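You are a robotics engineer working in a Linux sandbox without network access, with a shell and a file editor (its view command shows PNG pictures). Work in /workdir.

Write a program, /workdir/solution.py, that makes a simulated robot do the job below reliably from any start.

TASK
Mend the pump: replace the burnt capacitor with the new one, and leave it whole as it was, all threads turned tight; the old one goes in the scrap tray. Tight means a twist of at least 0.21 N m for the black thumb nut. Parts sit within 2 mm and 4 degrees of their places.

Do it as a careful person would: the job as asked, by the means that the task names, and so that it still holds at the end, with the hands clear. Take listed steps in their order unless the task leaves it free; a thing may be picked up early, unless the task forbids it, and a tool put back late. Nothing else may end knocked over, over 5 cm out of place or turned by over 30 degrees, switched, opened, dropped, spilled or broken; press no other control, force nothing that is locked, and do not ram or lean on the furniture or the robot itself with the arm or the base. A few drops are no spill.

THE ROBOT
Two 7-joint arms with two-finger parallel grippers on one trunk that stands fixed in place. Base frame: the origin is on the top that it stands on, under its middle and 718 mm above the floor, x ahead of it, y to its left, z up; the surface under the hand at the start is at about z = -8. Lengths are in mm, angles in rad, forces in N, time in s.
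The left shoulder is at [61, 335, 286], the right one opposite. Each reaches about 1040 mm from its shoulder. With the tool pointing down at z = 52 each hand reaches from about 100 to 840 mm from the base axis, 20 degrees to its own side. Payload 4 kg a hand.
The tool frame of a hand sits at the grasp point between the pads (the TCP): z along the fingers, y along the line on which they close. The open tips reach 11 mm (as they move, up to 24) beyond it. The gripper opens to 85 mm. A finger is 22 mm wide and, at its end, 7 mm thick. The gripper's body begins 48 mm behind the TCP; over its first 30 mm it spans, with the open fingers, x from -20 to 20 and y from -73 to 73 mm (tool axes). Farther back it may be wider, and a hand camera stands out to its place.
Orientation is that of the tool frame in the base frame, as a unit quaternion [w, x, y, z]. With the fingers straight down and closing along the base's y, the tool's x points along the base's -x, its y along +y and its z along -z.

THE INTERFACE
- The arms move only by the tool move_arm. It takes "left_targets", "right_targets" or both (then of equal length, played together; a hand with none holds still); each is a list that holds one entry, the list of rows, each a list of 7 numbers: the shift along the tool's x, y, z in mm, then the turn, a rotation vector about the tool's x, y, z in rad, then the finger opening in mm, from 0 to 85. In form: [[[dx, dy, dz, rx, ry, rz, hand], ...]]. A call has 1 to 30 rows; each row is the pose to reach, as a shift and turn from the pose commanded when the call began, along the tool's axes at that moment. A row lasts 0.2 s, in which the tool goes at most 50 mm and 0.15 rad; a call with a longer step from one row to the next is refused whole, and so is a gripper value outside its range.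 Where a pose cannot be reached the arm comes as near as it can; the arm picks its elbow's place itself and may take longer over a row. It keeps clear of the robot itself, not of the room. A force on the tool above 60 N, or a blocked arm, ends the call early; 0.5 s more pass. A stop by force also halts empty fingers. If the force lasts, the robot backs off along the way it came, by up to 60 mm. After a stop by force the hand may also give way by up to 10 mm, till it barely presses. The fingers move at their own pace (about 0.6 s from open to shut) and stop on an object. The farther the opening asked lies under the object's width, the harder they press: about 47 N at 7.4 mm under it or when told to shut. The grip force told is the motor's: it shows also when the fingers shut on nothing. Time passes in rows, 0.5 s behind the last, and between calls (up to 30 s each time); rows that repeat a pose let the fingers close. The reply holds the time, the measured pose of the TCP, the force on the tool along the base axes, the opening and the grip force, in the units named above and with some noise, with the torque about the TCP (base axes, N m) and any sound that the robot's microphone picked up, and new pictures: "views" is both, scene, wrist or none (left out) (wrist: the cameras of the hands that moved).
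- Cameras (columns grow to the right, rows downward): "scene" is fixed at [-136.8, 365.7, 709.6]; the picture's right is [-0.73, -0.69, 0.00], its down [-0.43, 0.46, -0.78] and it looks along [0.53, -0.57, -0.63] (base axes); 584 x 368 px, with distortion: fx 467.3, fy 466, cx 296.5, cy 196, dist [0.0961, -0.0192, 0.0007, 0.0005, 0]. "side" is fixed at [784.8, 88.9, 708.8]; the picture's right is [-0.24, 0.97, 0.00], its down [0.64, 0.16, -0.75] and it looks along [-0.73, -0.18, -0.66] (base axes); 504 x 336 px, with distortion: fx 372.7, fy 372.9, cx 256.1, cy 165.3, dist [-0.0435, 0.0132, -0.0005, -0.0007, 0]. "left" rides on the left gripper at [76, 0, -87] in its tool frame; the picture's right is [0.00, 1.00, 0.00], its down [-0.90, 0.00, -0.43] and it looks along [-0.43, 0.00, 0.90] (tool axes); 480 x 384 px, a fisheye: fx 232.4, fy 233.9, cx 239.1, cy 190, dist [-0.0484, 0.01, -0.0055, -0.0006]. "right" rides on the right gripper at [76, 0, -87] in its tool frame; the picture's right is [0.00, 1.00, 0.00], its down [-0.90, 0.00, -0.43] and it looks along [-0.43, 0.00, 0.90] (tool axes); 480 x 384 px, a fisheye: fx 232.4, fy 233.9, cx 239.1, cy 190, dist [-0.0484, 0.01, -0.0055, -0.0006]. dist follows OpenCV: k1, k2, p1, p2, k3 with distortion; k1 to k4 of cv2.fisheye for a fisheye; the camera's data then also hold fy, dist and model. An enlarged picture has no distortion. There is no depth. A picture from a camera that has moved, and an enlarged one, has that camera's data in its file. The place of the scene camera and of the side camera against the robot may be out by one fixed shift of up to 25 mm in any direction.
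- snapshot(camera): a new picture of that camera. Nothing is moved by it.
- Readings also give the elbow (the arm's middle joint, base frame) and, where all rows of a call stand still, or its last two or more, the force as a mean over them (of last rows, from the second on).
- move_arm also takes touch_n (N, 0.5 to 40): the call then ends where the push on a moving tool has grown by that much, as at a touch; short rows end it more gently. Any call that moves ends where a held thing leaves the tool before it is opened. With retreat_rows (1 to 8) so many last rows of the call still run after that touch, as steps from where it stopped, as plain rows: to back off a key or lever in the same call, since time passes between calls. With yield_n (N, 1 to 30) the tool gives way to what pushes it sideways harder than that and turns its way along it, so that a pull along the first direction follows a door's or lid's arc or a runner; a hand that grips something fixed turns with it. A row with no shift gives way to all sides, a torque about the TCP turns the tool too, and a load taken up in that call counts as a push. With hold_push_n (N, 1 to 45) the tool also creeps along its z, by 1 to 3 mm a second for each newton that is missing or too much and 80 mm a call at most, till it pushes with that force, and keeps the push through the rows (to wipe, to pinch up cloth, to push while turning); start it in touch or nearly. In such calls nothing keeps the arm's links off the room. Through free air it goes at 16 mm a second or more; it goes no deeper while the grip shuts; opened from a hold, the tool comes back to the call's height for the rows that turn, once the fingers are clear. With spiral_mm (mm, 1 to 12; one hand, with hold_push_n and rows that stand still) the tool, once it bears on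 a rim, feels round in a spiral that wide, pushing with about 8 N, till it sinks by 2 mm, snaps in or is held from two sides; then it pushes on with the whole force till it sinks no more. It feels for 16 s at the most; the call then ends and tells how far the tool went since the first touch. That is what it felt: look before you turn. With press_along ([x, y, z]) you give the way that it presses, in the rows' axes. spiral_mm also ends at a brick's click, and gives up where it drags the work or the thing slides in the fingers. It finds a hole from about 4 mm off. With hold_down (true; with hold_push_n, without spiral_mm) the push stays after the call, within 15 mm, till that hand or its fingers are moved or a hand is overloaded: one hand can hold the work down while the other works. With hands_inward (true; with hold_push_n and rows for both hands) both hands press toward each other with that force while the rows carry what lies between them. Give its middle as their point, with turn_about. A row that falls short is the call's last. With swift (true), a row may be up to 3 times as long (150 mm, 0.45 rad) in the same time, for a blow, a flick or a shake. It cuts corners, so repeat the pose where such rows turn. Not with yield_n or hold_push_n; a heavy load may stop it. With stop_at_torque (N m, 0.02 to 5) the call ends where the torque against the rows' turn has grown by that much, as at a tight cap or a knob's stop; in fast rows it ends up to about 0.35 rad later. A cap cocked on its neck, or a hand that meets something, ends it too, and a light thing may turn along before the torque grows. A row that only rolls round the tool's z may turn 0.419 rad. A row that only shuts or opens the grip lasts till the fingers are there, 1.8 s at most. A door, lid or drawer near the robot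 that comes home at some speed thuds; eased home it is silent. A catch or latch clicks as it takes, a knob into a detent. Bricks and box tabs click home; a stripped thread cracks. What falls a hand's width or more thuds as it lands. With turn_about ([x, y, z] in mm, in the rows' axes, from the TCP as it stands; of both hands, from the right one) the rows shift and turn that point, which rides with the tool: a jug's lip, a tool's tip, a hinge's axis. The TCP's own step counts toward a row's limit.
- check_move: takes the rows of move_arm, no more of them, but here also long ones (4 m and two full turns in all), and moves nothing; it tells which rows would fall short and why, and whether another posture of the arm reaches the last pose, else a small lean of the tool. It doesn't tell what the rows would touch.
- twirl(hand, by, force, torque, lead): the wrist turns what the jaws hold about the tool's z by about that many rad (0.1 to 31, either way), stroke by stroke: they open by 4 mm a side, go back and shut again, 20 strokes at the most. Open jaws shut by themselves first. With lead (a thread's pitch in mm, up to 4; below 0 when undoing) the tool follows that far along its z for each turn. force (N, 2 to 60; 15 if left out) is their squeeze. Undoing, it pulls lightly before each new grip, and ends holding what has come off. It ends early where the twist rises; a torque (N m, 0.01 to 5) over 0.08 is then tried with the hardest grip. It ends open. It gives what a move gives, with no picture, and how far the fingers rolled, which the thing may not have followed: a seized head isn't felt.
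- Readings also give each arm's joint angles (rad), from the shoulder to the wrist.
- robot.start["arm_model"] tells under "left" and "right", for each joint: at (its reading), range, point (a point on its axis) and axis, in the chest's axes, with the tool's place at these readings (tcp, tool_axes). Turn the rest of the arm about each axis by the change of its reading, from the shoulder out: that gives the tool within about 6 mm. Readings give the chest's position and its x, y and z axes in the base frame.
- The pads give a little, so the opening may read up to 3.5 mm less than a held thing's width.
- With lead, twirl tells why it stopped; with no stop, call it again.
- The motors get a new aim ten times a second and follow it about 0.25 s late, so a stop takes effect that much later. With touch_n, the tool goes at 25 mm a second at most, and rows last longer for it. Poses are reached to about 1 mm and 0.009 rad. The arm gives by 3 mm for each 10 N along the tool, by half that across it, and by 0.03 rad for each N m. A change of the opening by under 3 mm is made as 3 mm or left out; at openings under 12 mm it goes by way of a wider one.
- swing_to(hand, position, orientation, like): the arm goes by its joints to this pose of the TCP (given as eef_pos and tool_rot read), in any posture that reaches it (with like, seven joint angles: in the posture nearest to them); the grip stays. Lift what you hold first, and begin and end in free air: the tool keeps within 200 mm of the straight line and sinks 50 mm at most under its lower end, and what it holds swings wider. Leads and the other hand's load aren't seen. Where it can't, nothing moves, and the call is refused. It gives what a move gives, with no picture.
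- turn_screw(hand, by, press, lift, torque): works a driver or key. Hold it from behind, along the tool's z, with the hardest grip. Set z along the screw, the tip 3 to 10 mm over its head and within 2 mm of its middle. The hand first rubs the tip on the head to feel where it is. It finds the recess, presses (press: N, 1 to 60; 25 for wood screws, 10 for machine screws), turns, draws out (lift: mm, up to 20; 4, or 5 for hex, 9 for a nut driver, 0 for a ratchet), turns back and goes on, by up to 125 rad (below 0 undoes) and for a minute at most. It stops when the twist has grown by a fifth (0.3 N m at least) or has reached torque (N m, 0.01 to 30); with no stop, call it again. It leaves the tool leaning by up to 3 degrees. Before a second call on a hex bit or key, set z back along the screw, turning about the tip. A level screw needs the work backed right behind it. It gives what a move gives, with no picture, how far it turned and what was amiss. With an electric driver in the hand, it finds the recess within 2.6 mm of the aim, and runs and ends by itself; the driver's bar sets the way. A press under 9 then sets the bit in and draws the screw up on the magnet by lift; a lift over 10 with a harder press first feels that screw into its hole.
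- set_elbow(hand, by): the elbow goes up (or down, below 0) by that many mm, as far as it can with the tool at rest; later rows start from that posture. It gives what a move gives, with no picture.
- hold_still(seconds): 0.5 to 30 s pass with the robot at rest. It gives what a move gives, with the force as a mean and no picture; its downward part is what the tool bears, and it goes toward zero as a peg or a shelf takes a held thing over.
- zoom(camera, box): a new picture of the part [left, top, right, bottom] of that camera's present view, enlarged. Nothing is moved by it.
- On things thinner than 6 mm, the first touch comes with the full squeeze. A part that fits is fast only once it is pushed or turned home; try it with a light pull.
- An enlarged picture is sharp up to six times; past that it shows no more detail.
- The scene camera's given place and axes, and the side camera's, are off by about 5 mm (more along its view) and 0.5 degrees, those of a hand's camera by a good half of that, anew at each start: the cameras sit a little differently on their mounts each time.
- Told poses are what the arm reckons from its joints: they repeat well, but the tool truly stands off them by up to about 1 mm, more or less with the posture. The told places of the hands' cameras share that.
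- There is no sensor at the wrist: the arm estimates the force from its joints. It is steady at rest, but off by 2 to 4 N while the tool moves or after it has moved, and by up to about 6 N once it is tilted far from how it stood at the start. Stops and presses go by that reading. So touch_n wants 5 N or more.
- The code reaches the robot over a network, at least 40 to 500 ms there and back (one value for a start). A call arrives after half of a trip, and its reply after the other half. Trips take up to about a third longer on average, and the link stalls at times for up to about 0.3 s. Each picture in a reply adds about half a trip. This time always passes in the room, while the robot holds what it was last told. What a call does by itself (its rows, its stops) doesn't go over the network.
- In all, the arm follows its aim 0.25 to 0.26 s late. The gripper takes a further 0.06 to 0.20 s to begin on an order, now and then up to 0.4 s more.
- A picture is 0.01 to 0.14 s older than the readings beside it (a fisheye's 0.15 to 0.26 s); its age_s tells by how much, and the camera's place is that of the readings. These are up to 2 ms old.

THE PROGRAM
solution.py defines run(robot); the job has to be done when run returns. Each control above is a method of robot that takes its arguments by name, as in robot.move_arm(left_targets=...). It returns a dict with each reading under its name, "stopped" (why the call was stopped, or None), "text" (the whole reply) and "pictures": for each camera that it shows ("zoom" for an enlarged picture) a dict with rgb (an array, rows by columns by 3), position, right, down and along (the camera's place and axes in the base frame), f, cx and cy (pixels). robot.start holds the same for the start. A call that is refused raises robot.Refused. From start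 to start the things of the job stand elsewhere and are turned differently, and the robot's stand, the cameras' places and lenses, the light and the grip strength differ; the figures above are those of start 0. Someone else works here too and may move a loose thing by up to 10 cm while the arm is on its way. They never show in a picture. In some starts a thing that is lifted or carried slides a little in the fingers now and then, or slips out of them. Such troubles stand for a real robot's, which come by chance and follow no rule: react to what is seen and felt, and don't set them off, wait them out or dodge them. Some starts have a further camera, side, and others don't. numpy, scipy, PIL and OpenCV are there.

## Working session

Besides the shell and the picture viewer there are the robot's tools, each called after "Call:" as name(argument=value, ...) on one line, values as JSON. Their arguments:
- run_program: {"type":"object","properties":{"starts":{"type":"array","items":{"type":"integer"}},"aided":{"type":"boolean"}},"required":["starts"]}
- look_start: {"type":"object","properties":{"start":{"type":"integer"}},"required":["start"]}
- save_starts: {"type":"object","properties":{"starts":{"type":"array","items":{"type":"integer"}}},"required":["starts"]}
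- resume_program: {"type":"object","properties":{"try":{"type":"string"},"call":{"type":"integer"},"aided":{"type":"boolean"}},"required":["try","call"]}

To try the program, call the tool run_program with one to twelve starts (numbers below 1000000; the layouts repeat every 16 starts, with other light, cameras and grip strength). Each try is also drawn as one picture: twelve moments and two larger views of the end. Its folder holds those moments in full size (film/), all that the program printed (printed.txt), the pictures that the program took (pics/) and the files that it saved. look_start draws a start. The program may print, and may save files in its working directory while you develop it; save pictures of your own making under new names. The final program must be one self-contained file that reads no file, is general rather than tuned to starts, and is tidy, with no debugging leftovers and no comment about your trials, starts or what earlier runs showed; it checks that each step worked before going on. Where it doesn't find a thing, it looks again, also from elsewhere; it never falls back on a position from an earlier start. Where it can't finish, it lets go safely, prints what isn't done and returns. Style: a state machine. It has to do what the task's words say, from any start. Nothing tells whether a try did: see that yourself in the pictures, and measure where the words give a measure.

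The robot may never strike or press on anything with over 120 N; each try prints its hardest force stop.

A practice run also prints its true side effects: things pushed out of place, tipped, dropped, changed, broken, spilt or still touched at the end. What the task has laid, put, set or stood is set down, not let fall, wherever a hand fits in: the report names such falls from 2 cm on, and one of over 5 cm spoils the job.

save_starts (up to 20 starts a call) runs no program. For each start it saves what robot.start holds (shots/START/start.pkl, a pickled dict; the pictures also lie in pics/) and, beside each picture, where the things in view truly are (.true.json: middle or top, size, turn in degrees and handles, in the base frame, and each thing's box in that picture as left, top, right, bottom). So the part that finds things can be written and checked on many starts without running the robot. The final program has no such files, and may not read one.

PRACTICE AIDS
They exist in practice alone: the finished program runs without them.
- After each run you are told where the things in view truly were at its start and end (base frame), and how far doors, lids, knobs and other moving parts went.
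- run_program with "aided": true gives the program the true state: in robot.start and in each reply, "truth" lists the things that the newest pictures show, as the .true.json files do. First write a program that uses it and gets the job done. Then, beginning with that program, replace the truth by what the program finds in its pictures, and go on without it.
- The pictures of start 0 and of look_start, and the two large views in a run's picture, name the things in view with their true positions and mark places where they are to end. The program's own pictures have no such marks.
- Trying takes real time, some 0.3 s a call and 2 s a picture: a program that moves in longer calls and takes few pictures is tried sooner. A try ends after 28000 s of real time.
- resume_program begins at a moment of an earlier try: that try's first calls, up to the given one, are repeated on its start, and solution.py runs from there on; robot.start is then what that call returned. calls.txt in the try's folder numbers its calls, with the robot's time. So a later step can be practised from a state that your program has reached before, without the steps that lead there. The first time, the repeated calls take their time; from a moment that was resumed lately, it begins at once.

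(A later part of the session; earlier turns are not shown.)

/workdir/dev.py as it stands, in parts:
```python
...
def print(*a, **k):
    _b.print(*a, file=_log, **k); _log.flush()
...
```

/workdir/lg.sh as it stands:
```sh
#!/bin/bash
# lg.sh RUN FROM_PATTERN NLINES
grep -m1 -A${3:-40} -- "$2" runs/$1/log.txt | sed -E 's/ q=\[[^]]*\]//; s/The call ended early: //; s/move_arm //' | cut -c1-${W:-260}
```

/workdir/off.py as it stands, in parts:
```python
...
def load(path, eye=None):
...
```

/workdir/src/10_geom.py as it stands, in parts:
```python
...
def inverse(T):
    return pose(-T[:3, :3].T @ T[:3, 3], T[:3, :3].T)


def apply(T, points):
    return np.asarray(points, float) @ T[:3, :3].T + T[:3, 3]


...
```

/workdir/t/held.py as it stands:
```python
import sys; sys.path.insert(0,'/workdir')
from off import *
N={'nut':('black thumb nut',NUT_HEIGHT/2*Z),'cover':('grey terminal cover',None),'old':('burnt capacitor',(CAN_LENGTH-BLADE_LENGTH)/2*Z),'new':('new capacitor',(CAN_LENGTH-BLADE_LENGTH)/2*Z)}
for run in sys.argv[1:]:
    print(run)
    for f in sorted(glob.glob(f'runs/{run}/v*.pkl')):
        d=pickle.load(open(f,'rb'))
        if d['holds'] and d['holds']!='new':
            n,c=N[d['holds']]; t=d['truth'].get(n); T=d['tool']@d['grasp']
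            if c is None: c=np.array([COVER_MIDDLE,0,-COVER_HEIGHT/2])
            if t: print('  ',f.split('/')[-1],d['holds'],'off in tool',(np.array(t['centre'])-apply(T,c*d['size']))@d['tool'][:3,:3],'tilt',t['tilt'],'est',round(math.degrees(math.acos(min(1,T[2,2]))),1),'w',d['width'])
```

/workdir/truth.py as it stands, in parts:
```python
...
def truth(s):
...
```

View /workdir/view/a.png

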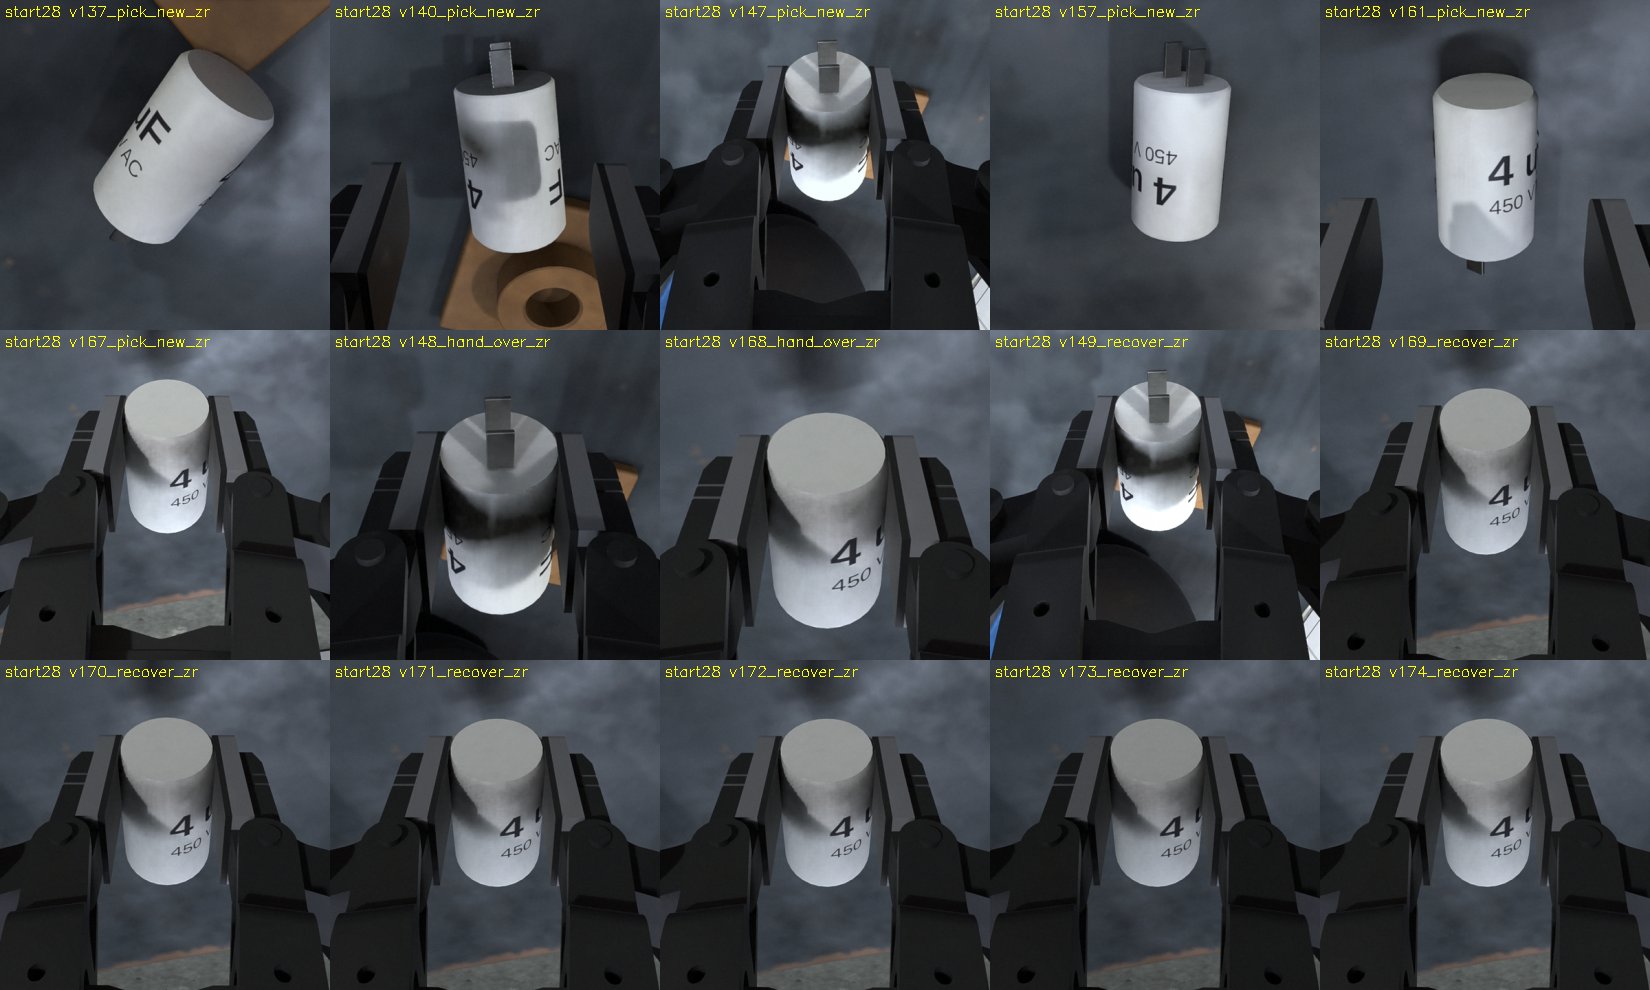

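```bash
cd /workdir; cat > t/tr.py <<'EOF'
import sys; sys.path.insert(0,'/workdir')
from off import *
N={'nut':'black thumb nut','cover':'grey terminal cover','old':'burnt capacitor','new':'new capacitor','pump':'blue water pump'}
for f in sys.argv[2:]:
    v=load(f); t=v.truth.get(N[sys.argv[1]],{})
    print(f.split('/')[-1],v.holds,'tool',v.tool[:3,3],'z',v.tool[:3,2],'|',t.get('centre'),t.get('yaw'),t.get('tilt'),'in tool',apply(inverse(v.tool),t.get('centre',[0,0,0])))
EOF
python3 t/tr.py new runs/015_start28/v1[3-6]*.png; python3 t/held.py 015_start28 015_start30 015_start40; W=200 ./lg.sh 015_start30 "== fit_cover" 50;  W=200 ./lg.sh 015_start40 "== fit_cover" 60
```

```text
v131_check_tray_zl.png None tool [ 334.6 -226.3  145.6] z [-0.01  0.01 -1.  ] | [155.0, 151.0, 17.0] 155.0 79 in tool [-236.99  342.66  132.56]
v132_check_tray_zl.png None tool [ 334.6 -226.3  145.6] z [-0.01  0.01 -1.  ] | [155.0, 151.0, 17.0] 155.0 79 in tool [-236.99  342.66  132.56]
v137_pick_new_zr.png None tool [140.4 161.9  63.1] z [ 0.01 -0.01 -1.  ] | [155.0, 151.0, 17.0] 155.0 79 in tool [17.33  2.18 46.39]
v140_pick_new_zr.png None tool [153.4 157.5  73.4] z [ 0.02 -0.   -1.  ] | [159.0, 153.0, 17.0] 119.0 79 in tool [-6.12  2.14 56.49]
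v147_pick_new_zr.png new tool [157.9 158.7  89.1] z [-0.  0. -1.] | [161.0, 151.0, 72.0] -40.0 100 in tool [-8.32 -0.77 17.07]
v148_hand_over_zr.png new tool [157.9 158.7  89.1] z [-0.  0. -1.] | [161.0, 151.0, 72.0] -40.0 100 in tool [-8.32 -0.77 17.07]
v149_recover_zr.png new tool [157.9 158.7  89.1] z [-0.  0. -1.] | [161.0, 151.0, 72.0] -40.0 100 in tool [-8.32 -0.77 17.07]
v157_pick_new_zr.png None tool [ 69.4 152.9  98. ] z [ 0.  0. -1.] | [50.0, 160.0, 14.0] 88.0 90 in tool [19.57  6.93 83.98]
v161_pick_new_zr.png None tool [ 67.  159.1  85.4] z [ 0. -0. -1.] | [50.0, 160.0, 14.0] 88.0 90 in tool [-17.31  -0.36  71.33]
v167_pick_new_zr.png new tool [ 67.8 159.7  85.2] z [ 0.   -0.01 -1.  ] | [49.0, 160.0, 65.0] 102.0 81 in tool [-18.88   0.33  20.12]
v168_hand_over_zr.png new tool [ 67.8 159.7  85.2] z [ 0.   -0.01 -1.  ] | [49.0, 160.0, 66.0] 102.0 81 in tool [-18.88   0.34  19.12]
v169_recover_zr.png new tool [ 67.8 159.7  85.2] z [ 0.   -0.01 -1.  ] | [49.0, 160.0, 66.0] 102.0 81 in tool [-18.88   0.34  19.12]
015_start28
   v079_unscrew_zl.pkl nut off in tool [-0.48 -0.46  0.82] tilt 1 est 0.7 w 27.5
   v122_scrap_old_zl.pkl old off in tool [ 0.49  0.97 -0.05] tilt 1 est 0.3 w 29.3
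015_start30
   v086_unscrew_zl.pkl nut off in tool [ 0.36 -0.51  0.78] tilt 0 est 1.1 w 29.7
   v128_scrap_old_zl.pkl old off in tool [-0.26 -0.11 -0.21] tilt 20 est 20.0 w 29.7
   v203_fit_cover_zl.pkl cover off in tool [-0.17  0.3   1.04] tilt 1 est 1.1 w 56.7
   v205_fit_cover_zl.pkl cover off in tool [-0.96  0.26  1.08] tilt 6 est 2.4 w 56.7
   v228_fit_cover_zl.pkl cover off in tool [ 3.19  0.86 -4.12] tilt 6 est 0.6 w 56.7
   v230_fit_cover_zl.pkl cover off in tool [ 3.59  0.09 -4.91] tilt 6 est 0.9 w 56.7
   v254_start_nut_zl.pkl nut off in tool [-1.45 -0.49  1.53] tilt 0 est 0.5 w 29.7
   v256_start_nut_zl.pkl nut off in tool [-1.   -0.06  1.14] tilt 1 est 0.8 w 29.7
015_start40
   v078_unscrew_zl.pkl nut off in tool [-0.93 -0.38  0.41] tilt 1 est 1.0 w 30.0
   v124_scrap_old_zl.pkl old off in tool [-1.18  0.12  0.59] tilt 20 est 20.4 w 30.4
   v240_fit_cover_zl.pkl cover off in tool [ 9.35  0.44 -0.34] tilt 46 est 0.4 w 58.0
   v242_fit_cover_zl.pkl cover off in tool [6.82 0.25 3.01] tilt 24 est 1.6 w 57.5
   v251_recover_zl.pkl cover off in tool [ 5.24 -0.18  3.75] tilt 18 est 0.4 w 57.5
   v253_fit_cover_zl.pkl cover off in tool [-0.21 -2.55  6.15] tilt 3 est 0.3 w 57.5
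   v255_fit_cover_zl.pkl cover off in tool [-0.01 -2.87  5.18] tilt 3 est 0.4 w 57.5
   v280_start_nut_zl.pkl nut off in tool [-0.56  0.08  1.53] tilt 0 est 0.1 w 29.5
   v282_start_nut_zl.pkl nut off in tool [-0.73 -0.79  1.93] tilt 0 est 0.3 w 29.5
== fit_cover #201 t=645.2 main=left size=1.006 table=-2.1 cpu=24
  #202 left n=5  t=647.2 p=[197.1, -77.8, 251.4] F=[0.2, 0.0, -1.5] M=[0.11, 0.1, -0.04] w=56.7/21.9 
  picture v203_fit_cover_zl
    fit board 1 found 0.85 moved [-0.04  0.28  0.07] turned [-0.    0.   -0.05]
  #204 left n=3  t=649.4 p=[219.3, -154.1, 246.4] F=[-5.0, 12.9, 5.2] M=[0.31, -0.05, -0.02] w=56.7/22.3 
  picture v205_fit_cover_zl
    fit cover 1 found 0.52 moved [1.71 0.02 2.08] turned [-0.12  4.26 -0.03]
  #206 left n=1  t=651.2 p=[218.9, -152.1, 224.5] F=[-4.7, 11.9, 3.6] M=[0.5, -0.02, 0.02] w=56.7/22.7 
  #207 left n=2  t=652.5 p=[221.1, -159.4, 250.7] F=[-2.0, 10.4, 0.6] M=[0.6, 0.32, -0.15] w=56.7/21.9 
  #208 left n=12 {'touch_n': 9} t=655.9 p=[220.2, -155.3, 196.1] F=[-3.4, 8.2, -1.6] M=[0.17, -0.03, 0.03] w=56.7/22.4 stopped in row 12 (left hand): the force on the tool changed by as much as was as
  #209 left n=2 {'touch_n': 9} t=657.0 p=[221.5, -160.2, 196.2] F=[-4.0, 11.5, 6.5] M=[0.19, -0.01, 0.09] w=56.7/22.3 
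  #210 left n=1  t=658.0 p=[221.4, -160.2, 195.8] F=[-4.0, 11.4, 6.1] M=[0.22, 0.0, 0.07] w=56.7/22.5 
  #211 left n=2  t=659.2 p=[220.6, -158.0, 193.7] F=[-6.4, 15.5, 13.9] M=[0.46, -0.06, 0.0] w=56.7/22.7 
  #212 left n=2  t=660.4 p=[220.8, -158.5, 191.9] F=[-7.1, 18.7, 17.0] M=[0.58, -0.07, 0.04] w=56.7/22.9 
  #213 left n=22 {'touch_n': 12} t=665.6 p=[220.8, -158.2, 168.1] F=[-7.1, 24.6, 14.5] M=[0.25, -0.02, 0.1] w=56.7/23.1 
  #214 left n=1  t=668.0 p=[219.8, -156.4, 166.7] F=[-1.3, 0.9, 0.0] M=[-0.06, -0.12, -0.05] w=68.9/0.1 
  #215 left n=2  t=669.2 p=[221.6, -162.2, 213.3] F=[0.3, -0.3, -0.9] M=[0.13, 0.05, -0.05] w=68.9/0.1 
  #216 left n=2  t=670.5 p=[207.2, -124.0, 259.2] F=[-1.0, -0.1, -1.9] M=[-0.01, -0.06, 0.04] w=68.9/0.0 
  picture v217_fit_cover_zl
!! TROUBLE fit_cover the cover does not sit on the pump ['fit_cover']
   place pump [ 228.38 -184.26  182.56] x [ 0.28 -0.96 -0.  ] z [ 0. -0.  1.]
   place stud [ 228.38 -184.26  182.56] x [ 0.28 -0.96 -0.  ] z [ 0. -0.  1.]
   place cover [ 218.96 -152.42  179.95] x [ 0.28 -0.96  0.01] z [-0.    0.01  1.  ]
   place new [ 216.47 -143.58  124.41] x [ 0.28 -0.96 -0.  ] z [ 0. -0.  1.]
fit_cover: the cover does not sit on the pump
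== recover #217 t=670.5 main=left size=1.006 table=-2.1 cpu=25
== take_cover #217 t=670.5 main=left size=1.006 table=-2.1 cpu=25
  #218 left n=1  t=671.9 p=[199.2, -97.2, 256.9] F=[-1.0, -2.0, -0.7] M=[0.26, -0.08, -0.08] w=68.9/0.1 
  picture v219_take_cover_zl
  #220 left n=2  t=673.7 p=[212.7, -134.1, 222.4] F=[-1.6, 1.8, 1.0] M=[-0.28, -0.21, 0.02] w=74.9/0.1 
  #221 left n=1  t=674.7 p=[212.5, -133.7, 222.9] F=[-1.3, 1.9, 0.9] M=[-0.27, -0.17, -0.01] w=74.9/0.1 
  #222 left n=2  t=676.0 p=[211.7, -129.6, 220.0] F=[-0.1, -1.6, 0.8] M=[0.27, 0.06, 0.09] w=74.9/0.1 
  #223 left n=10 {'touch_n': 10.0} t=678.8 p=[211.8, -129.9, 170.4] F=[-0.9, -0.7, 1.3] M=[0.15, -0.18, 0.15] w=74.9/0.0 
  #224 left n=1  t=680.2 p=[211.9, -129.8, 170.6] F=[-1.2, -0.6, 1.4] M=[0.18, -0.19, 0.13] w=56.7/25.7 
  #225 left n=4  t=681.8 p=[211.8, -130.0, 182.8] F=[-0.3, -1.1, -2.1] M=[0.24, -0.09, 0.01] w=56.7/24.9 
  #226 left n=7  t=684.0 p=[211.3, -129.3, 259.4] F=[1.7, 1.2, -0.3] M=[-0.04, 0.32, -0.07] w=56.7/25.7 
   place cover [ 218.35 -152.57  179.57] x [ 0.28 -0.96  0.  ] z [-0.  0.  1.]
== fit_cover #226 t=684.0 main=left size=1.006 table=-2.1 cpu=25
  #227 left n=2  t=685.2 p=[200.0, -83.5, 276.7] F=[0.0, -0.5, 0.2] M=[0.09, 0.01, 0.07] w=56.7/24.9 
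  picture v228_fit_cover_zl
    fit board 1 found 0.87 moved [-0.07 -1.24  0.08] turned [-0.    0.    0.02]
  #229 left n=3  t=687.3 p=[223.1, -166.3, 273.9] F=[1.3, 0.1, -0.7] M=[-0.01, 0.39, 0.06] w=56.7/25.2 
  picture v230_fit_cover_zl
    fit cover 1 found 0.48 moved [ 0.97 -0.36 -6.89] turned [-0.07 -4.85  0.16]
  #231 left n=1  t=689.2 p=[221.8, -164.6, 249.5] F=[-0.4, -0.5, -1.0] M=[0.2, -0.01, 0.02] w=56.7/25.6 
  #232 left n=2  t=690.4 p=[221.6, -160.7, 246.6] F=[0.0, -1.3, -0.1] M=[0.22, -0.03, 0.05] w=56.7/25.0 
  #233 left n=2  t=691.6 p=[220.5, -160.4, 246.8] F=[0.3, -0.7, -0.9] M=[0.15, 0.01, 0.0] w=56.7/25.5 
  #234 left n=12 {'touch_n': 9} t=694.8 p=[221.0, -161.3, 186.7] F=[-0.5, -1.4, 0.5] M=[0.23, -0.07, 0.01] w=56.7/24.7 
  #235 left n=1  t=695.8 p=[222.6, -165.1, 188.1] F=[-0.9, 1.1, 0.2] M=[-0.03, -0.02, -0.03] w=56.7/25.0 
  #236 left n=2  t=697.0 p=[220.4, -161.1, 187.3] F=[-0.9, -0.2, 0.4] M=[0.05, -0.1, 0.0] w=56.7/26.1 
  #237 left n=2  t=698.2 p=[221.0, -160.3, 185.8] F=[-0.6, 0.2, 0.7] M=[0.03, -0.17, 0.0] w=56.7/25.5 
== fit_cover #238 t=596.6 main=left size=1.024 table=0.1 cpu=31
  #239 left n=8  t=598.9 p=[136.5, 90.0, 261.8] F=[-1.3, -0.3, -1.9] M=[-0.23, -0.36, 0.19] w=58.0/21.4 
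  picture v240_fit_cover_zl
    fit board 1 found 0.59 moved [0.51 0.19 0.04] turned [-0.    0.    0.05]
  #241 left n=2  t=600.3 p=[131.1, 8.9, 257.3] F=[2.2, 6.1, -1.8] M=[0.23, -0.1, 0.17] w=57.5/21.8 
  picture v242_fit_cover_zl
    fit cover 1 found 0.23 moved [-9.97  2.27 -5.14] turned [ 0.27 11.02 -0.49]
  #243 left n=1  t=601.5 p=[130.6, 7.9, 238.4] F=[-0.4, 4.6, 0.5] M=[-0.14, -0.39, 0.39] w=57.5/21.0 
  #244 left n=2  t=602.5 p=[131.1, 6.7, 254.7] F=[-1.0, 5.6, -2.1] M=[0.25, -0.34, 0.11] w=57.5/20.9 
  #245 left n=2  t=603.4 p=[130.4, 4.9, 256.7] F=[-0.9, 6.6, -3.4] M=[-0.03, -0.12, -0.04] w=57.5/20.7 
  #246 left n=13 {'touch_n': 9} t=606.9 p=[130.1, 3.4, 200.3] F=[0.2, 0.4, -0.7] M=[-0.04, -0.04, 0.31] w=57.5/20.9 stopped in row 13 (left hand): the force on the tool changed by as much as was asked
  #247 left n=2 {'touch_n': 9} t=608.2 p=[130.9, 3.6, 200.0] F=[0.3, -0.3, -1.1] M=[-0.08, -0.08, 0.3] w=57.5/20.8 stopped in row 2 (left hand): the force on the tool changed by as much as was asked; 
!! TROUBLE fit_cover the cover meets something on its way down ['fit_cover']
   place pump [132.28  28.41 187.75] x [0.06 1.   0.  ] z [ 0. -0.  1.]
   place stud [132.28  28.41 187.75] x [0.06 1.   0.  ] z [ 0. -0.  1.]
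   place new [129.84 -14.6  128.58] x [0.06 1.   0.  ] z [ 0. -0.  1.]
fit_cover: the cover meets something on its way down
== recover #247 t=608.2 main=left size=1.024 table=0.1 cpu=32
  #248 left n=6  t=610.0 p=[130.0, 3.4, 225.5] F=[-0.9, -2.0, -2.2] M=[0.08, -0.42, 0.04] w=57.5/21.0 
  #249 left n=6  t=611.7 p=[130.4, 4.2, 250.2] F=[0.7, -0.2, -2.3] M=[-0.14, 0.22, 0.14] w=57.5/20.0 
  #250 left n=6  t=613.5 p=[129.6, 4.2, 274.8] F=[1.1, -0.5, -1.8] M=[-0.15, -0.03, 0.02] w=57.5/20.5 
  picture v251_recover_zl
    fit cover 1 found 0.41 moved [-2.59  2.55  5.94] turned [ 1.16 15.28  0.71]
== fit_cover #251 t=613.5 main=left size=1.024 table=0.1 cpu=32
  #252 left n=3  t=615.1 p=[131.0, 46.6, 296.2] F=[0.1, 1.6, -2.6] M=[-0.4, -0.3, 0.16] w=57.5/21.1 
  picture v253_fit_cover_zl
    fit board 1 found 0.64 moved [-0.21 -1.15  0.05] turned [-0.   0.  -0.1]
  #254 left n=2  t=616.5 p=[131.7, 3.1, 275.3] F=[-0.5, -0.3, -1.2] M=[-0.22, -0.04, 0.06] w=57.5/20.2 
  picture v255_fit_cover_zl
    fit cover 1 found 0.59 moved [-0.88 -2.22  5.75] turned [-0.95  2.23 -0.93]
  #256 left n=1  t=617.7 p=[129.3, 1.3, 259.2] F=[0.0, -0.4, -1.8] M=[-0.15, -0.08, 0.17] w=57.5/19.9 
  #257 left n=2  t=618.6 p=[131.0, 1.4, 260.2] F=[-0.1, 0.0, -2.0] M=[-0.3, -0.12, 0.21] w=57.5/20.6 
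  #258 left n=2  t=619.6 p=[129.7, 1.4, 259.7] F=[-0.3, -0.4, -1.7] M=[-0.15, -0.08, 0.22] w=57.5/21.1 
  #259 left n=13 {'touch_n': 9} t=622.7 p=[130.3, 1.1, 199.3] F=[0.8, 0.1, -0.3] M=[-0.34, 0.15, 0.48] w=57.5/20.9 
  #260 left n=1  t=623.5 p=[130.2, 1.0, 198.5] F=[0.6, -0.1, -1.7] M=[-0.15, -0.06, 0.23] w=57.5/21.1 
  #261 left n=2  t=624.5 p=[129.9, 1.2, 198.1] F=[0.5, -0.3, -2.1] M=[-0.11, -0.21, 0.2] w=57.5/20.6 
  #262 left n=2  t=625.4 p=[129.8, 1.3, 197.7] F=[0.8, -0.6, -1.9] M=[-0.15, -0.05, 0.22] w=57.5/20.9 
  #263 left n=20 {'touch_n': 12} t=630.0 p=[130.5, 0.9, 181.0] F=[1.5, 2.8, 8.1] M=[-0.77, 0.22, 0.37] w=57.5/20.8 
  #264 left n=1  t=631.4 p=[130.5, 0.9, 180.9] F=[0.5, 0.8, 1.1] M=[-0.56, 0.04, 0.38] w=70.0/0.1 
  #265 left n=2  t=632.3 p=[129.5, -13.5, 227.0] F=[-0.1, -0.2, -0.8] M=[-0.04, -0.14, -0.06] w=70.0/0.1 
  #266 left n=1  t=633.1 p=[131.6, -23.2, 264.8] F=[0.5, -0.1, -1.5] M=[-0.11, -0.07, 0.28] w=70.0/0.1 
  picture v267_fit_cover_zl
   place pump [132.07  27.26 187.8 ] x [0.06 1.   0.  ] z [ 0. -0.  1.]
   place stud [132.07  27.26 187.8 ] x [0.06 1.   0.  ] z [ 0. -0.  1.]
   place cover [131.75  27.39 187.08] x [ 0.06  1.   -0.  ] z [0. 0. 1.]
   place new [129.55 -15.75 128.63] x [0.06 1.   0.  ] z [ 0. -0.  1.]
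== take_nut #267 t=633.1 main=left size=1.024 table=0.1 cpu=33
  #268 left n=9  t=635.6 p=[-40.5, -177.9, 77.0] F=[-0.7, 1.4, -1.4] M=[-0.36, -0.1, 0.24] w=70.0/0.1 
  #269 swing_to left n=0  t=638.0 p=[-39.2, -177.3, 76.9] F=[1.7, 0.3, -1.6] M=[-0.24, 0.19, 0.03] w=70.0/0.2 
  picture v270_take_nut_zl
    fit nut 1 found 0.61 moved [-2.34 -0.64  0.51] turned [-0.02 -0.    0.1 ]
  #271 left n=1  t=640.3 p=[-49.9, -182.6, 76.2] F=[1.2, 1.0, -0.8] M=[-0.4, 0.01, 0.16] w=50.0/0.0 
  #272 left n=1  t=641.1 p=[-50.0, -182.6, 76.3] F=[1.2, 0.9, -0.8] M=[-0.4, 0.02, 0.14] w=50.0/0.0 
  #273 left n=10 {'touch_n': 10.0} t=643.6 p=[-49.8, -183.4, 26.1] F=[-0.3, 0.9, -0.8] M=[-0.28, -0.24, 0.46] w=50.0/0.0 
  #274 left n=1  t=645.1 p=[-49.7, -183.5, 26.4] F=[-0.2, 0.8, -0.4] M=[-0.27, -0.25, 0.44] w=29.5/41.9 
  #275 left n=4  t=646.4 p=[-49.7, -183.3, 76.4] F=[-0.7, -0.5, -1.8] M=[-0.09, -0.16, 0.3] w=29.5/41.7 
   place nut [ -50.   -182.81    0.24] x [ 1.  0. -0.] z [ 0. -0.  1.]
== start_nut #275 t=646.4 main=left size=1.024 table=0.1 cpu=34
  #276 left n=10  t=649.1 p=[15.5, -148.3, 194.8] F=[-0.1, -0.6, -0.9] M=[-0.12, -0.24, 0.33] w=29.5/41.9 
  #277 left n=10  t=651.7 p=[74.9, -96.8, 235.7] F=[1.2, -0.2, -0.5] M=[-0.27, -0.05, 0.18] w=29.5/42.1 
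  #278 swing_to left n=0  t=654.1 p=[74.7, -97.3, 235.9] F=[0.6, 2.7, -0.4] M=[-0.66, 0.01, 0.22] w=29.5/41.7 
```

```bash
cd /workdir; grep -B14 -m1 "== fit_cover" runs/015_start30/log.txt | cut -c1-330;  grep -B14 -m1 "== fit_cover" runs/015_start40/log.txt | cut -c1-330; grep -B8 -A4 -m1 "== fit_cover" runs/015_start34/log.txt | cut -c1-330; sed -n 195,206p runs/015_start30/calls.txt | cut -c1-400
```

```text
   place stud [ 228.42 -184.55  182.49] x [ 0.28 -0.96 -0.  ] z [ 0. -0.  1.]
   place new [ 217.86 -148.1   123.46] x [-0.28  0.96 -0.  ] z [-0.  0.  1.]
== take_cover #191 t=628.8 main=left size=1.006 table=-2.1 cpu=24
  #192 move_arm left n=8  t=631.5 p=[313.5, 38.5, 113.6] q=[0.66, 0.48, -0.26, 1.97, 0.19, 0.73, 0.52] F=[0.1, -0.1, 0.6] M=[0.08, 0.11, 0.09] w=42.3/0.1 
  picture v193_take_cover_zl
  #194 move_arm left n=2  t=633.2 p=[315.9, 0.3, 78.4] q=[0.74, 0.6, -0.24, 1.89, 0.22, 0.69, 0.46] F=[-0.3, 0.8, -0.2] M=[-0.03, 0.05, 0.0] w=75.2/0.1 
  #195 move_arm left n=1  t=634.2 p=[315.9, 0.7, 78.8] q=[0.74, 0.6, -0.24, 1.9, 0.22, 0.69, 0.46] F=[-0.3, 0.8, 0.0] M=[-0.03, 0.04, 0.0] w=75.2/0.1 
  #196 move_arm left n=2  t=635.4 p=[318.4, -4.4, 102.1] q=[0.73, 0.56, -0.26, 1.88, 0.2, 0.73, 0.47] F=[1.4, 1.2, -1.2] M=[-0.13, 0.18, -0.05] w=75.2/0.1 
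  #197 move_arm left n=2  t=636.5 p=[317.9, -5.5, 102.0] q=[0.74, 0.56, -0.26, 1.87, 0.2, 0.74, 0.47] F=[1.0, 1.3, -0.5] M=[-0.11, 0.19, -0.02] w=75.2/0.1 
  #198 move_arm left n=11 {'touch_n': 10.0} t=639.5 p=[318.1, -4.4, 51.9] q=[0.76, 0.65, -0.22, 1.92, 0.24, 0.6, 0.44] F=[-0.2, 0.1, 1.1] M=[0.02, -0.02, 0.12] w=75.2/0.0 
  #199 move_arm left n=1  t=641.4 p=[317.9, -4.3, 51.7] q=[0.75, 0.66, -0.22, 1.92, 0.24, 0.6, 0.44] F=[0.1, 0.0, 1.4] M=[0.03, 0.03, 0.11] w=56.7/22.3 
  #200 move_arm left n=4  t=643.0 p=[318.1, -4.3, 63.8] q=[0.74, 0.63, -0.24, 1.91, 0.23, 0.63, 0.45] F=[-0.6, -1.0, -3.0] M=[0.13, -0.16, 0.08] w=56.7/21.9 
  #201 move_arm left n=7  t=645.2 p=[318.8, -6.1, 140.5] q=[0.73, 0.49, -0.26, 1.82, 0.16, 0.85, 0.51] F=[-1.1, 0.5, -0.5] M=[0.02, -0.12, 0.01] w=56.7/22.2 
   place cover [317.97 -28.85  61.04] x [-0. -1. -0.] z [ 0. -0.  1.]
== fit_cover #201 t=645.2 main=left size=1.006 table=-2.1 cpu=24
   place stud [131.77  28.23 187.7 ] x [0.06 1.   0.  ] z [ 0. -0.  1.]
   place new [129.36 -19.2  121.04] x [-0.06 -1.    0.01] z [-0.    0.01  1.  ]
== take_cover #228 t=583.4 main=left size=1.024 table=0.1 cpu=31
  #229 move_arm left n=5  t=585.0 p=[166.9, -182.9, 119.6] q=[1.16, 0.73, -0.35, 1.47, 0.28, 1.0, -0.01] F=[0.5, -0.2, -1.1] M=[-0.27, 0.13, 0.14] w=42.8/0.0 
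  picture v230_take_cover_zl
  #231 move_arm left n=1  t=586.4 p=[163.5, -179.8, 86.2] q=[1.17, 0.77, -0.33, 1.52, 0.3, 0.91, -0.04] F=[0.0, -0.5, -1.8] M=[-0.04, 0.02, 0.32] w=74.8/0.2 
  #232 move_arm left n=1  t=587.2 p=[163.5, -179.9, 86.3] q=[1.17, 0.77, -0.33, 1.52, 0.3, 0.91, -0.04] F=[0.0, -0.5, -1.7] M=[-0.02, 0.03, 0.33] w=74.8/0.0 
  #233 move_arm left n=2  t=588.1 p=[161.8, -182.9, 105.1] q=[1.17, 0.74, -0.35, 1.51, 0.29, 0.94, -0.02] F=[1.6, -0.6, -0.2] M=[0.03, 0.14, -0.09] w=74.8/0.0 
  #234 move_arm left n=2  t=589.1 p=[163.5, -182.8, 105.2] q=[1.17, 0.74, -0.34, 1.51, 0.28, 0.94, -0.03] F=[1.1, -0.7, 0.4] M=[0.0, 0.03, 0.02] w=74.8/0.0 
  #235 move_arm left n=10 {'touch_n': 10.0} t=591.6 p=[161.8, -182.1, 54.6] q=[1.18, 0.82, -0.32, 1.55, 0.31, 0.83, -0.05] F=[0.5, 2.6, -0.3] M=[-0.54, -0.1, 0.48] w=74.8/0.1 
  #236 move_arm left n=1  t=593.3 p=[161.9, -182.1, 54.9] q=[1.18, 0.82, -0.32, 1.55, 0.31, 0.83, -0.05] F=[0.2, 3.0, 0.0] M=[-0.64, 0.01, 0.42] w=57.5/21.4 
  #237 move_arm left n=4  t=594.7 p=[162.4, -182.0, 67.8] q=[1.18, 0.8, -0.33, 1.54, 0.31, 0.86, -0.04] F=[0.7, 1.7, -2.1] M=[-0.65, 0.09, 0.19] w=57.5/20.5 
  #238 move_arm left n=7  t=596.6 p=[162.0, -183.2, 145.3] q=[1.16, 0.69, -0.36, 1.46, 0.26, 1.04, -0.01] F=[0.0, 0.3, -2.7] M=[-0.28, -0.01, 0.27] w=57.5/19.9 
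   place cover [ 162.47 -158.71   65.04] x [-0.  1. -0.] z [0. 0. 1.]
== fit_cover #238 t=596.6 main=left size=1.024 table=0.1 cpu=31
  #192 move_arm left n=1  t=588.2 p=[51.2, -172.0, 100.9] q=[1.61, 0.68, 0.05, 1.6, -0.05, 0.87, -2.06] F=[-1.8, 3.0, 0.0] M=[-0.51, -0.15, 0.11] w=74.9/0.0 
  #193 move_arm left n=2  t=589.4 p=[52.5, -173.8, 102.9] q=[1.62, 0.68, 0.06, 1.59, -0.04, 0.88, -2.08] F=[-0.9, 0.9, 0.0] M=[-0.21, -0.06, 0.13] w=74.9/0.0 
  #194 move_arm left n=2  t=590.7 p=[52.5, -174.4, 102.1] q=[1.62, 0.68, 0.06, 1.6, -0.05, 0.87, -2.07] F=[-3.5, 1.2, 1.0] M=[-0.22, -0.33, 0.18] w=74.9/0.0 
  #195 move_arm left n=10 {'touch_n': 10.0} t=593.7 p=[52.1, -173.7, 52.1] q=[1.62, 0.76, 0.05, 1.64, -0.06, 0.75, -2.06] F=[0.4, 3.1, 2.1] M=[-0.56, 0.16, 0.12] w=74.9/0.0 
  #196 move_arm left n=1  t=595.5 p=[52.1, -173.5, 52.0] q=[1.61, 0.76, 0.05, 1.64, -0.05, 0.75, -2.05] F=[0.2, 3.1, 2.9] M=[-0.47, 0.11, 0.04] w=54.5/24.1 
  #197 move_arm left n=4  t=597.2 p=[52.3, -173.4, 64.1] q=[1.62, 0.74, 0.05, 1.63, -0.05, 0.78, -2.05] F=[-1.6, 1.6, -1.0] M=[-0.21, -0.09, 0.02] w=54.5/23.8 
  #198 move_arm left n=7  t=599.5 p=[52.6, -174.1, 137.5] q=[1.62, 0.62, 0.06, 1.56, -0.05, 0.96, -2.06] F=[-2.0, 2.5, -0.8] M=[-0.34, -0.16, 0.11] w=54.5/24.3 
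   place cover [  32.75 -185.43   59.56] x [-0.87 -0.5   0.  ] z [0. 0. 1.]
== fit_cover #198 t=599.5 main=left size=0.959 table=-0.0 cpu=38
  #199 move_arm left n=10  t=602.5 p=[294.9, -85.9, 269.6] q=[1.31, 0.44, 0.4, 1.43, -0.18, 1.3, -2.53] F=[-1.2, 2.2, -0.9] M=[-0.36, -0.09, 0.12] w=54.5/24.0 
  picture v200_fit_cover_zl
    fit board 1 found 0.69 moved [-0.27  0.47  0.08] turned [-0.    0.   -0.15]
  #201 move_arm left n=2  t=604.6 p=[289.5, -0.9, 262.2] q=[1.28, 0.28, 0.41, 1.7, -0.12, 1.19, -2.46] F=[-1.9, 0.8, 0.7] M=[-0.12, -0.2, 0.12] w=54.5/24.3 
195 634.2 s move_arm
196 635.4 s move_arm
197 636.5 s move_arm
198 639.5 s move_arm
199 641.4 s move_arm
200 643.0 s move_arm
201 645.2 s move_arm
202 647.2 s move_arm
203 647.5 s zoom
204 649.4 s move_arm
205 649.7 s zoom
206 651.2 s move_arm
```

```bash
cd /workdir; W=520 ./lg.sh 015_start30 "== plug_in" 26;  grep -B12 -m1 "== take_cover #228" runs/015_start40/log.txt | sed -E 's/ q=\[[^]]*\]//' | cut -c1-520
```

```text
== plug_in #172 t=578.2 main=left size=1.006 table=-2.1 cpu=22
  #173 right n=10  t=584.6 p=[455.6, -290.2, 320.9] F=[1.6, 1.9, 0.8] M=[-0.5, 0.5, 0.17] w=70.7/0.0 
  #174 right n=9  t=587.2 p=[379.8, -559.6, 420.3] F=[2.2, 0.8, -0.5] M=[-0.09, 0.49, 0.11] w=70.7/0.1 
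  #175 left n=11  t=590.3 p=[305.9, 54.8, 202.9] F=[0.0, 1.4, 0.2] M=[-0.13, -0.08, 0.18] w=29.7/37.8 
  #176 left n=10  t=593.1 p=[267.4, -26.3, 218.4] F=[-0.6, 1.1, -1.4] M=[-0.05, 0.01, 0.1] w=29.7/37.9 
  #177 swing_to left n=0  t=595.8 p=[267.2, -26.2, 218.8] F=[-2.3, 0.3, 0.3] M=[0.02, -0.32, 0.07] w=29.7/37.7 
  #178 left n=10  t=598.7 p=[211.5, -128.4, 259.0] F=[-0.9, 0.3, -2.1] M=[0.04, -0.02, 0.02] w=29.7/37.3 
  picture v179_plug_in_zl
    fit socket 1 found 0.81 moved [0.28 0.39 0.09] turned [-0.    0.    0.16]
  #180 left n=1  t=601.0 p=[217.1, -144.5, 253.3] F=[-0.3, -0.6, -0.9] M=[0.09, 0.05, 0.08] w=29.7/38.1 
  picture v181_plug_in_zl
    fit new 1 found 0.76 moved [ 0.01  0.36 -0.47] turned [ 0.55  0.19 -0.  ]
  #182 left n=5  t=603.7 p=[216.7, -144.1, 192.9] F=[-0.3, 0.3, 1.8] M=[0.02, -0.03, -0.01] w=29.7/38.4 
  #183 left n=2  t=604.9 p=[216.7, -144.1, 193.4] F=[-0.3, 0.3, 1.8] M=[0.02, -0.04, -0.01] w=29.7/37.6 
  #184 left n=12 {'touch_n': 12} t=608.1 p=[217.1, -143.9, 186.7] F=[-1.1, 1.8, 11.6] M=[0.23, 0.04, 0.0] w=29.7/37.6 
  #185 left n=30 {'touch_n': 32.0} t=614.1 p=[217.8, -146.8, 181.3] F=[-0.4, -3.8, 0.7] M=[-0.05, -0.09, 0.1] w=29.7/37.8 stopped in row 26 (left hand): the force on the tool changed by as much as was asked; the commanded pose now lies on the row's line, as far along as the tool got
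  #186 left n=25 {'touch_n': 40.0} t=619.9 p=[218.0, -147.4, 180.9] F=[-1.8, 5.1, 40.1] M=[0.28, 0.15, 0.07] w=29.7/37.8 
  #187 left n=10 {'hold_push_n': 45.0, 'press_along': [-0.0013079215995955842, -0.004988891207198314, 0.9999867000643619]} t=622.7 p=[218.2, -148.3, 178.2] F=[-3.0, 5.6, 43.3] M=[0.33, 0.07, 0.14] w=29.7/38.2 
  #188 left n=5  t=624.5 p=[218.3, -148.3, 178.1] F=[-2.4, 3.4, 36.5] M=[0.23, 0.03, 0.14] w=29.7/37.9 
  #189 left n=3  t=625.9 p=[218.2, -148.3, 178.1] F=[-3.0, 5.6, 43.4] M=[0.34, 0.08, 0.14] w=29.7/37.7 
  #190 left n=1  t=627.5 p=[218.2, -148.1, 178.1] F=[-0.1, -0.1, 2.3] M=[0.1, 0.1, 0.08] w=42.3/0.0 
  #191 left n=2  t=628.8 p=[217.4, -145.0, 208.7] F=[-0.4, 0.2, -1.2] M=[0.0, 0.0, 0.04] w=42.3/0.1 
   place pump [ 228.42 -184.55  182.49] x [ 0.28 -0.96 -0.  ] z [ 0. -0.  1.]
   place stud [ 228.42 -184.55  182.49] x [ 0.28 -0.96 -0.  ] z [ 0. -0.  1.]
   place new [ 217.86 -148.1   123.46] x [-0.28  0.96 -0.  ] z [-0.  0.  1.]
== take_cover #191 t=628.8 main=left size=1.006 table=-2.1 cpu=24
  #192 left n=8  t=631.5 p=[313.5, 38.5, 113.6] F=[0.1, -0.1, 0.6] M=[0.08, 0.11, 0.09] w=42.3/0.1 
  #220 move_arm left n=2  t=563.2 p=[129.5, -16.2, 195.8] F=[-0.7, -0.9, -2.4] M=[-0.06, -0.11, 0.27] w=30.4/41.1 
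  #221 move_arm left n=10 {'touch_n': 12} t=565.9 p=[129.2, -15.1, 191.0] F=[-2.1, 1.7, 1.0] M=[-0.17, -0.03, 0.31] w=30.4/41.4 stopped in row 10 (left hand): the force on the tool changed by as much as was asked; the commanded pose now lies on the row's line, as far along as the tool got
  #222 move_arm left n=30 {'touch_n': 32.0} t=570.4 p=[129.5, -16.9, 187.2] F=[-2.8, -0.6, 0.3] M=[-0.21, -0.26, 0.21] w=30.4/41.9 stopped in row 20 (left hand): the force on the tool changed by as much as was asked; the commanded pose now lies on the row's line, as far along as the tool got
  #223 move_arm left n=26 {'touch_n': 40.0} t=575.6 p=[129.8, -18.0, 183.2] F=[-1.0, -0.2, 0.5] M=[0.05, -0.01, 0.51] w=30.4/41.7 stopped in row 23 (left hand): the force on the tool changed by as much as was asked; the commanded pose now lies on the row's line, as far along as the tool got
  #224 move_arm left n=10 {'hold_push_n': 45.0, 'press_along': [-0.012606138145762223, 0.004581869430714718, 0.9999100418305488]} t=578.1 p=[129.1, -19.6, 176.0] F=[-3.8, 6.0, 40.9] M=[0.01, -0.03, 0.42] w=30.4/42.0 
  #225 move_arm left n=5  t=579.7 p=[129.1, -19.5, 176.0] F=[-3.2, 3.1, 29.4] M=[-0.1, -0.06, 0.42] w=30.4/41.4 
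  #226 move_arm left n=3  t=580.9 p=[129.1, -19.6, 175.9] F=[-3.6, 6.0, 41.1] M=[0.03, -0.05, 0.42] w=30.4/41.4 
  #227 move_arm left n=1  t=582.4 p=[129.1, -19.4, 175.9] F=[-0.7, -0.2, 0.8] M=[-0.06, -0.06, 0.47] w=42.8/0.1 
  #228 move_arm left n=2  t=583.4 p=[129.6, -17.3, 213.4] F=[0.9, 0.3, -0.7] M=[-0.47, 0.0, 0.0] w=42.8/0.1 
   place pump [131.77  28.23 187.7 ] x [0.06 1.   0.  ] z [ 0. -0.  1.]
   place stud [131.77  28.23 187.7 ] x [0.06 1.   0.  ] z [ 0. -0.  1.]
   place new [129.36 -19.2  121.04] x [-0.06 -1.    0.01] z [-0.    0.01  1.  ]
== take_cover #228 t=583.4 main=left size=1.024 table=0.1 cpu=31
```

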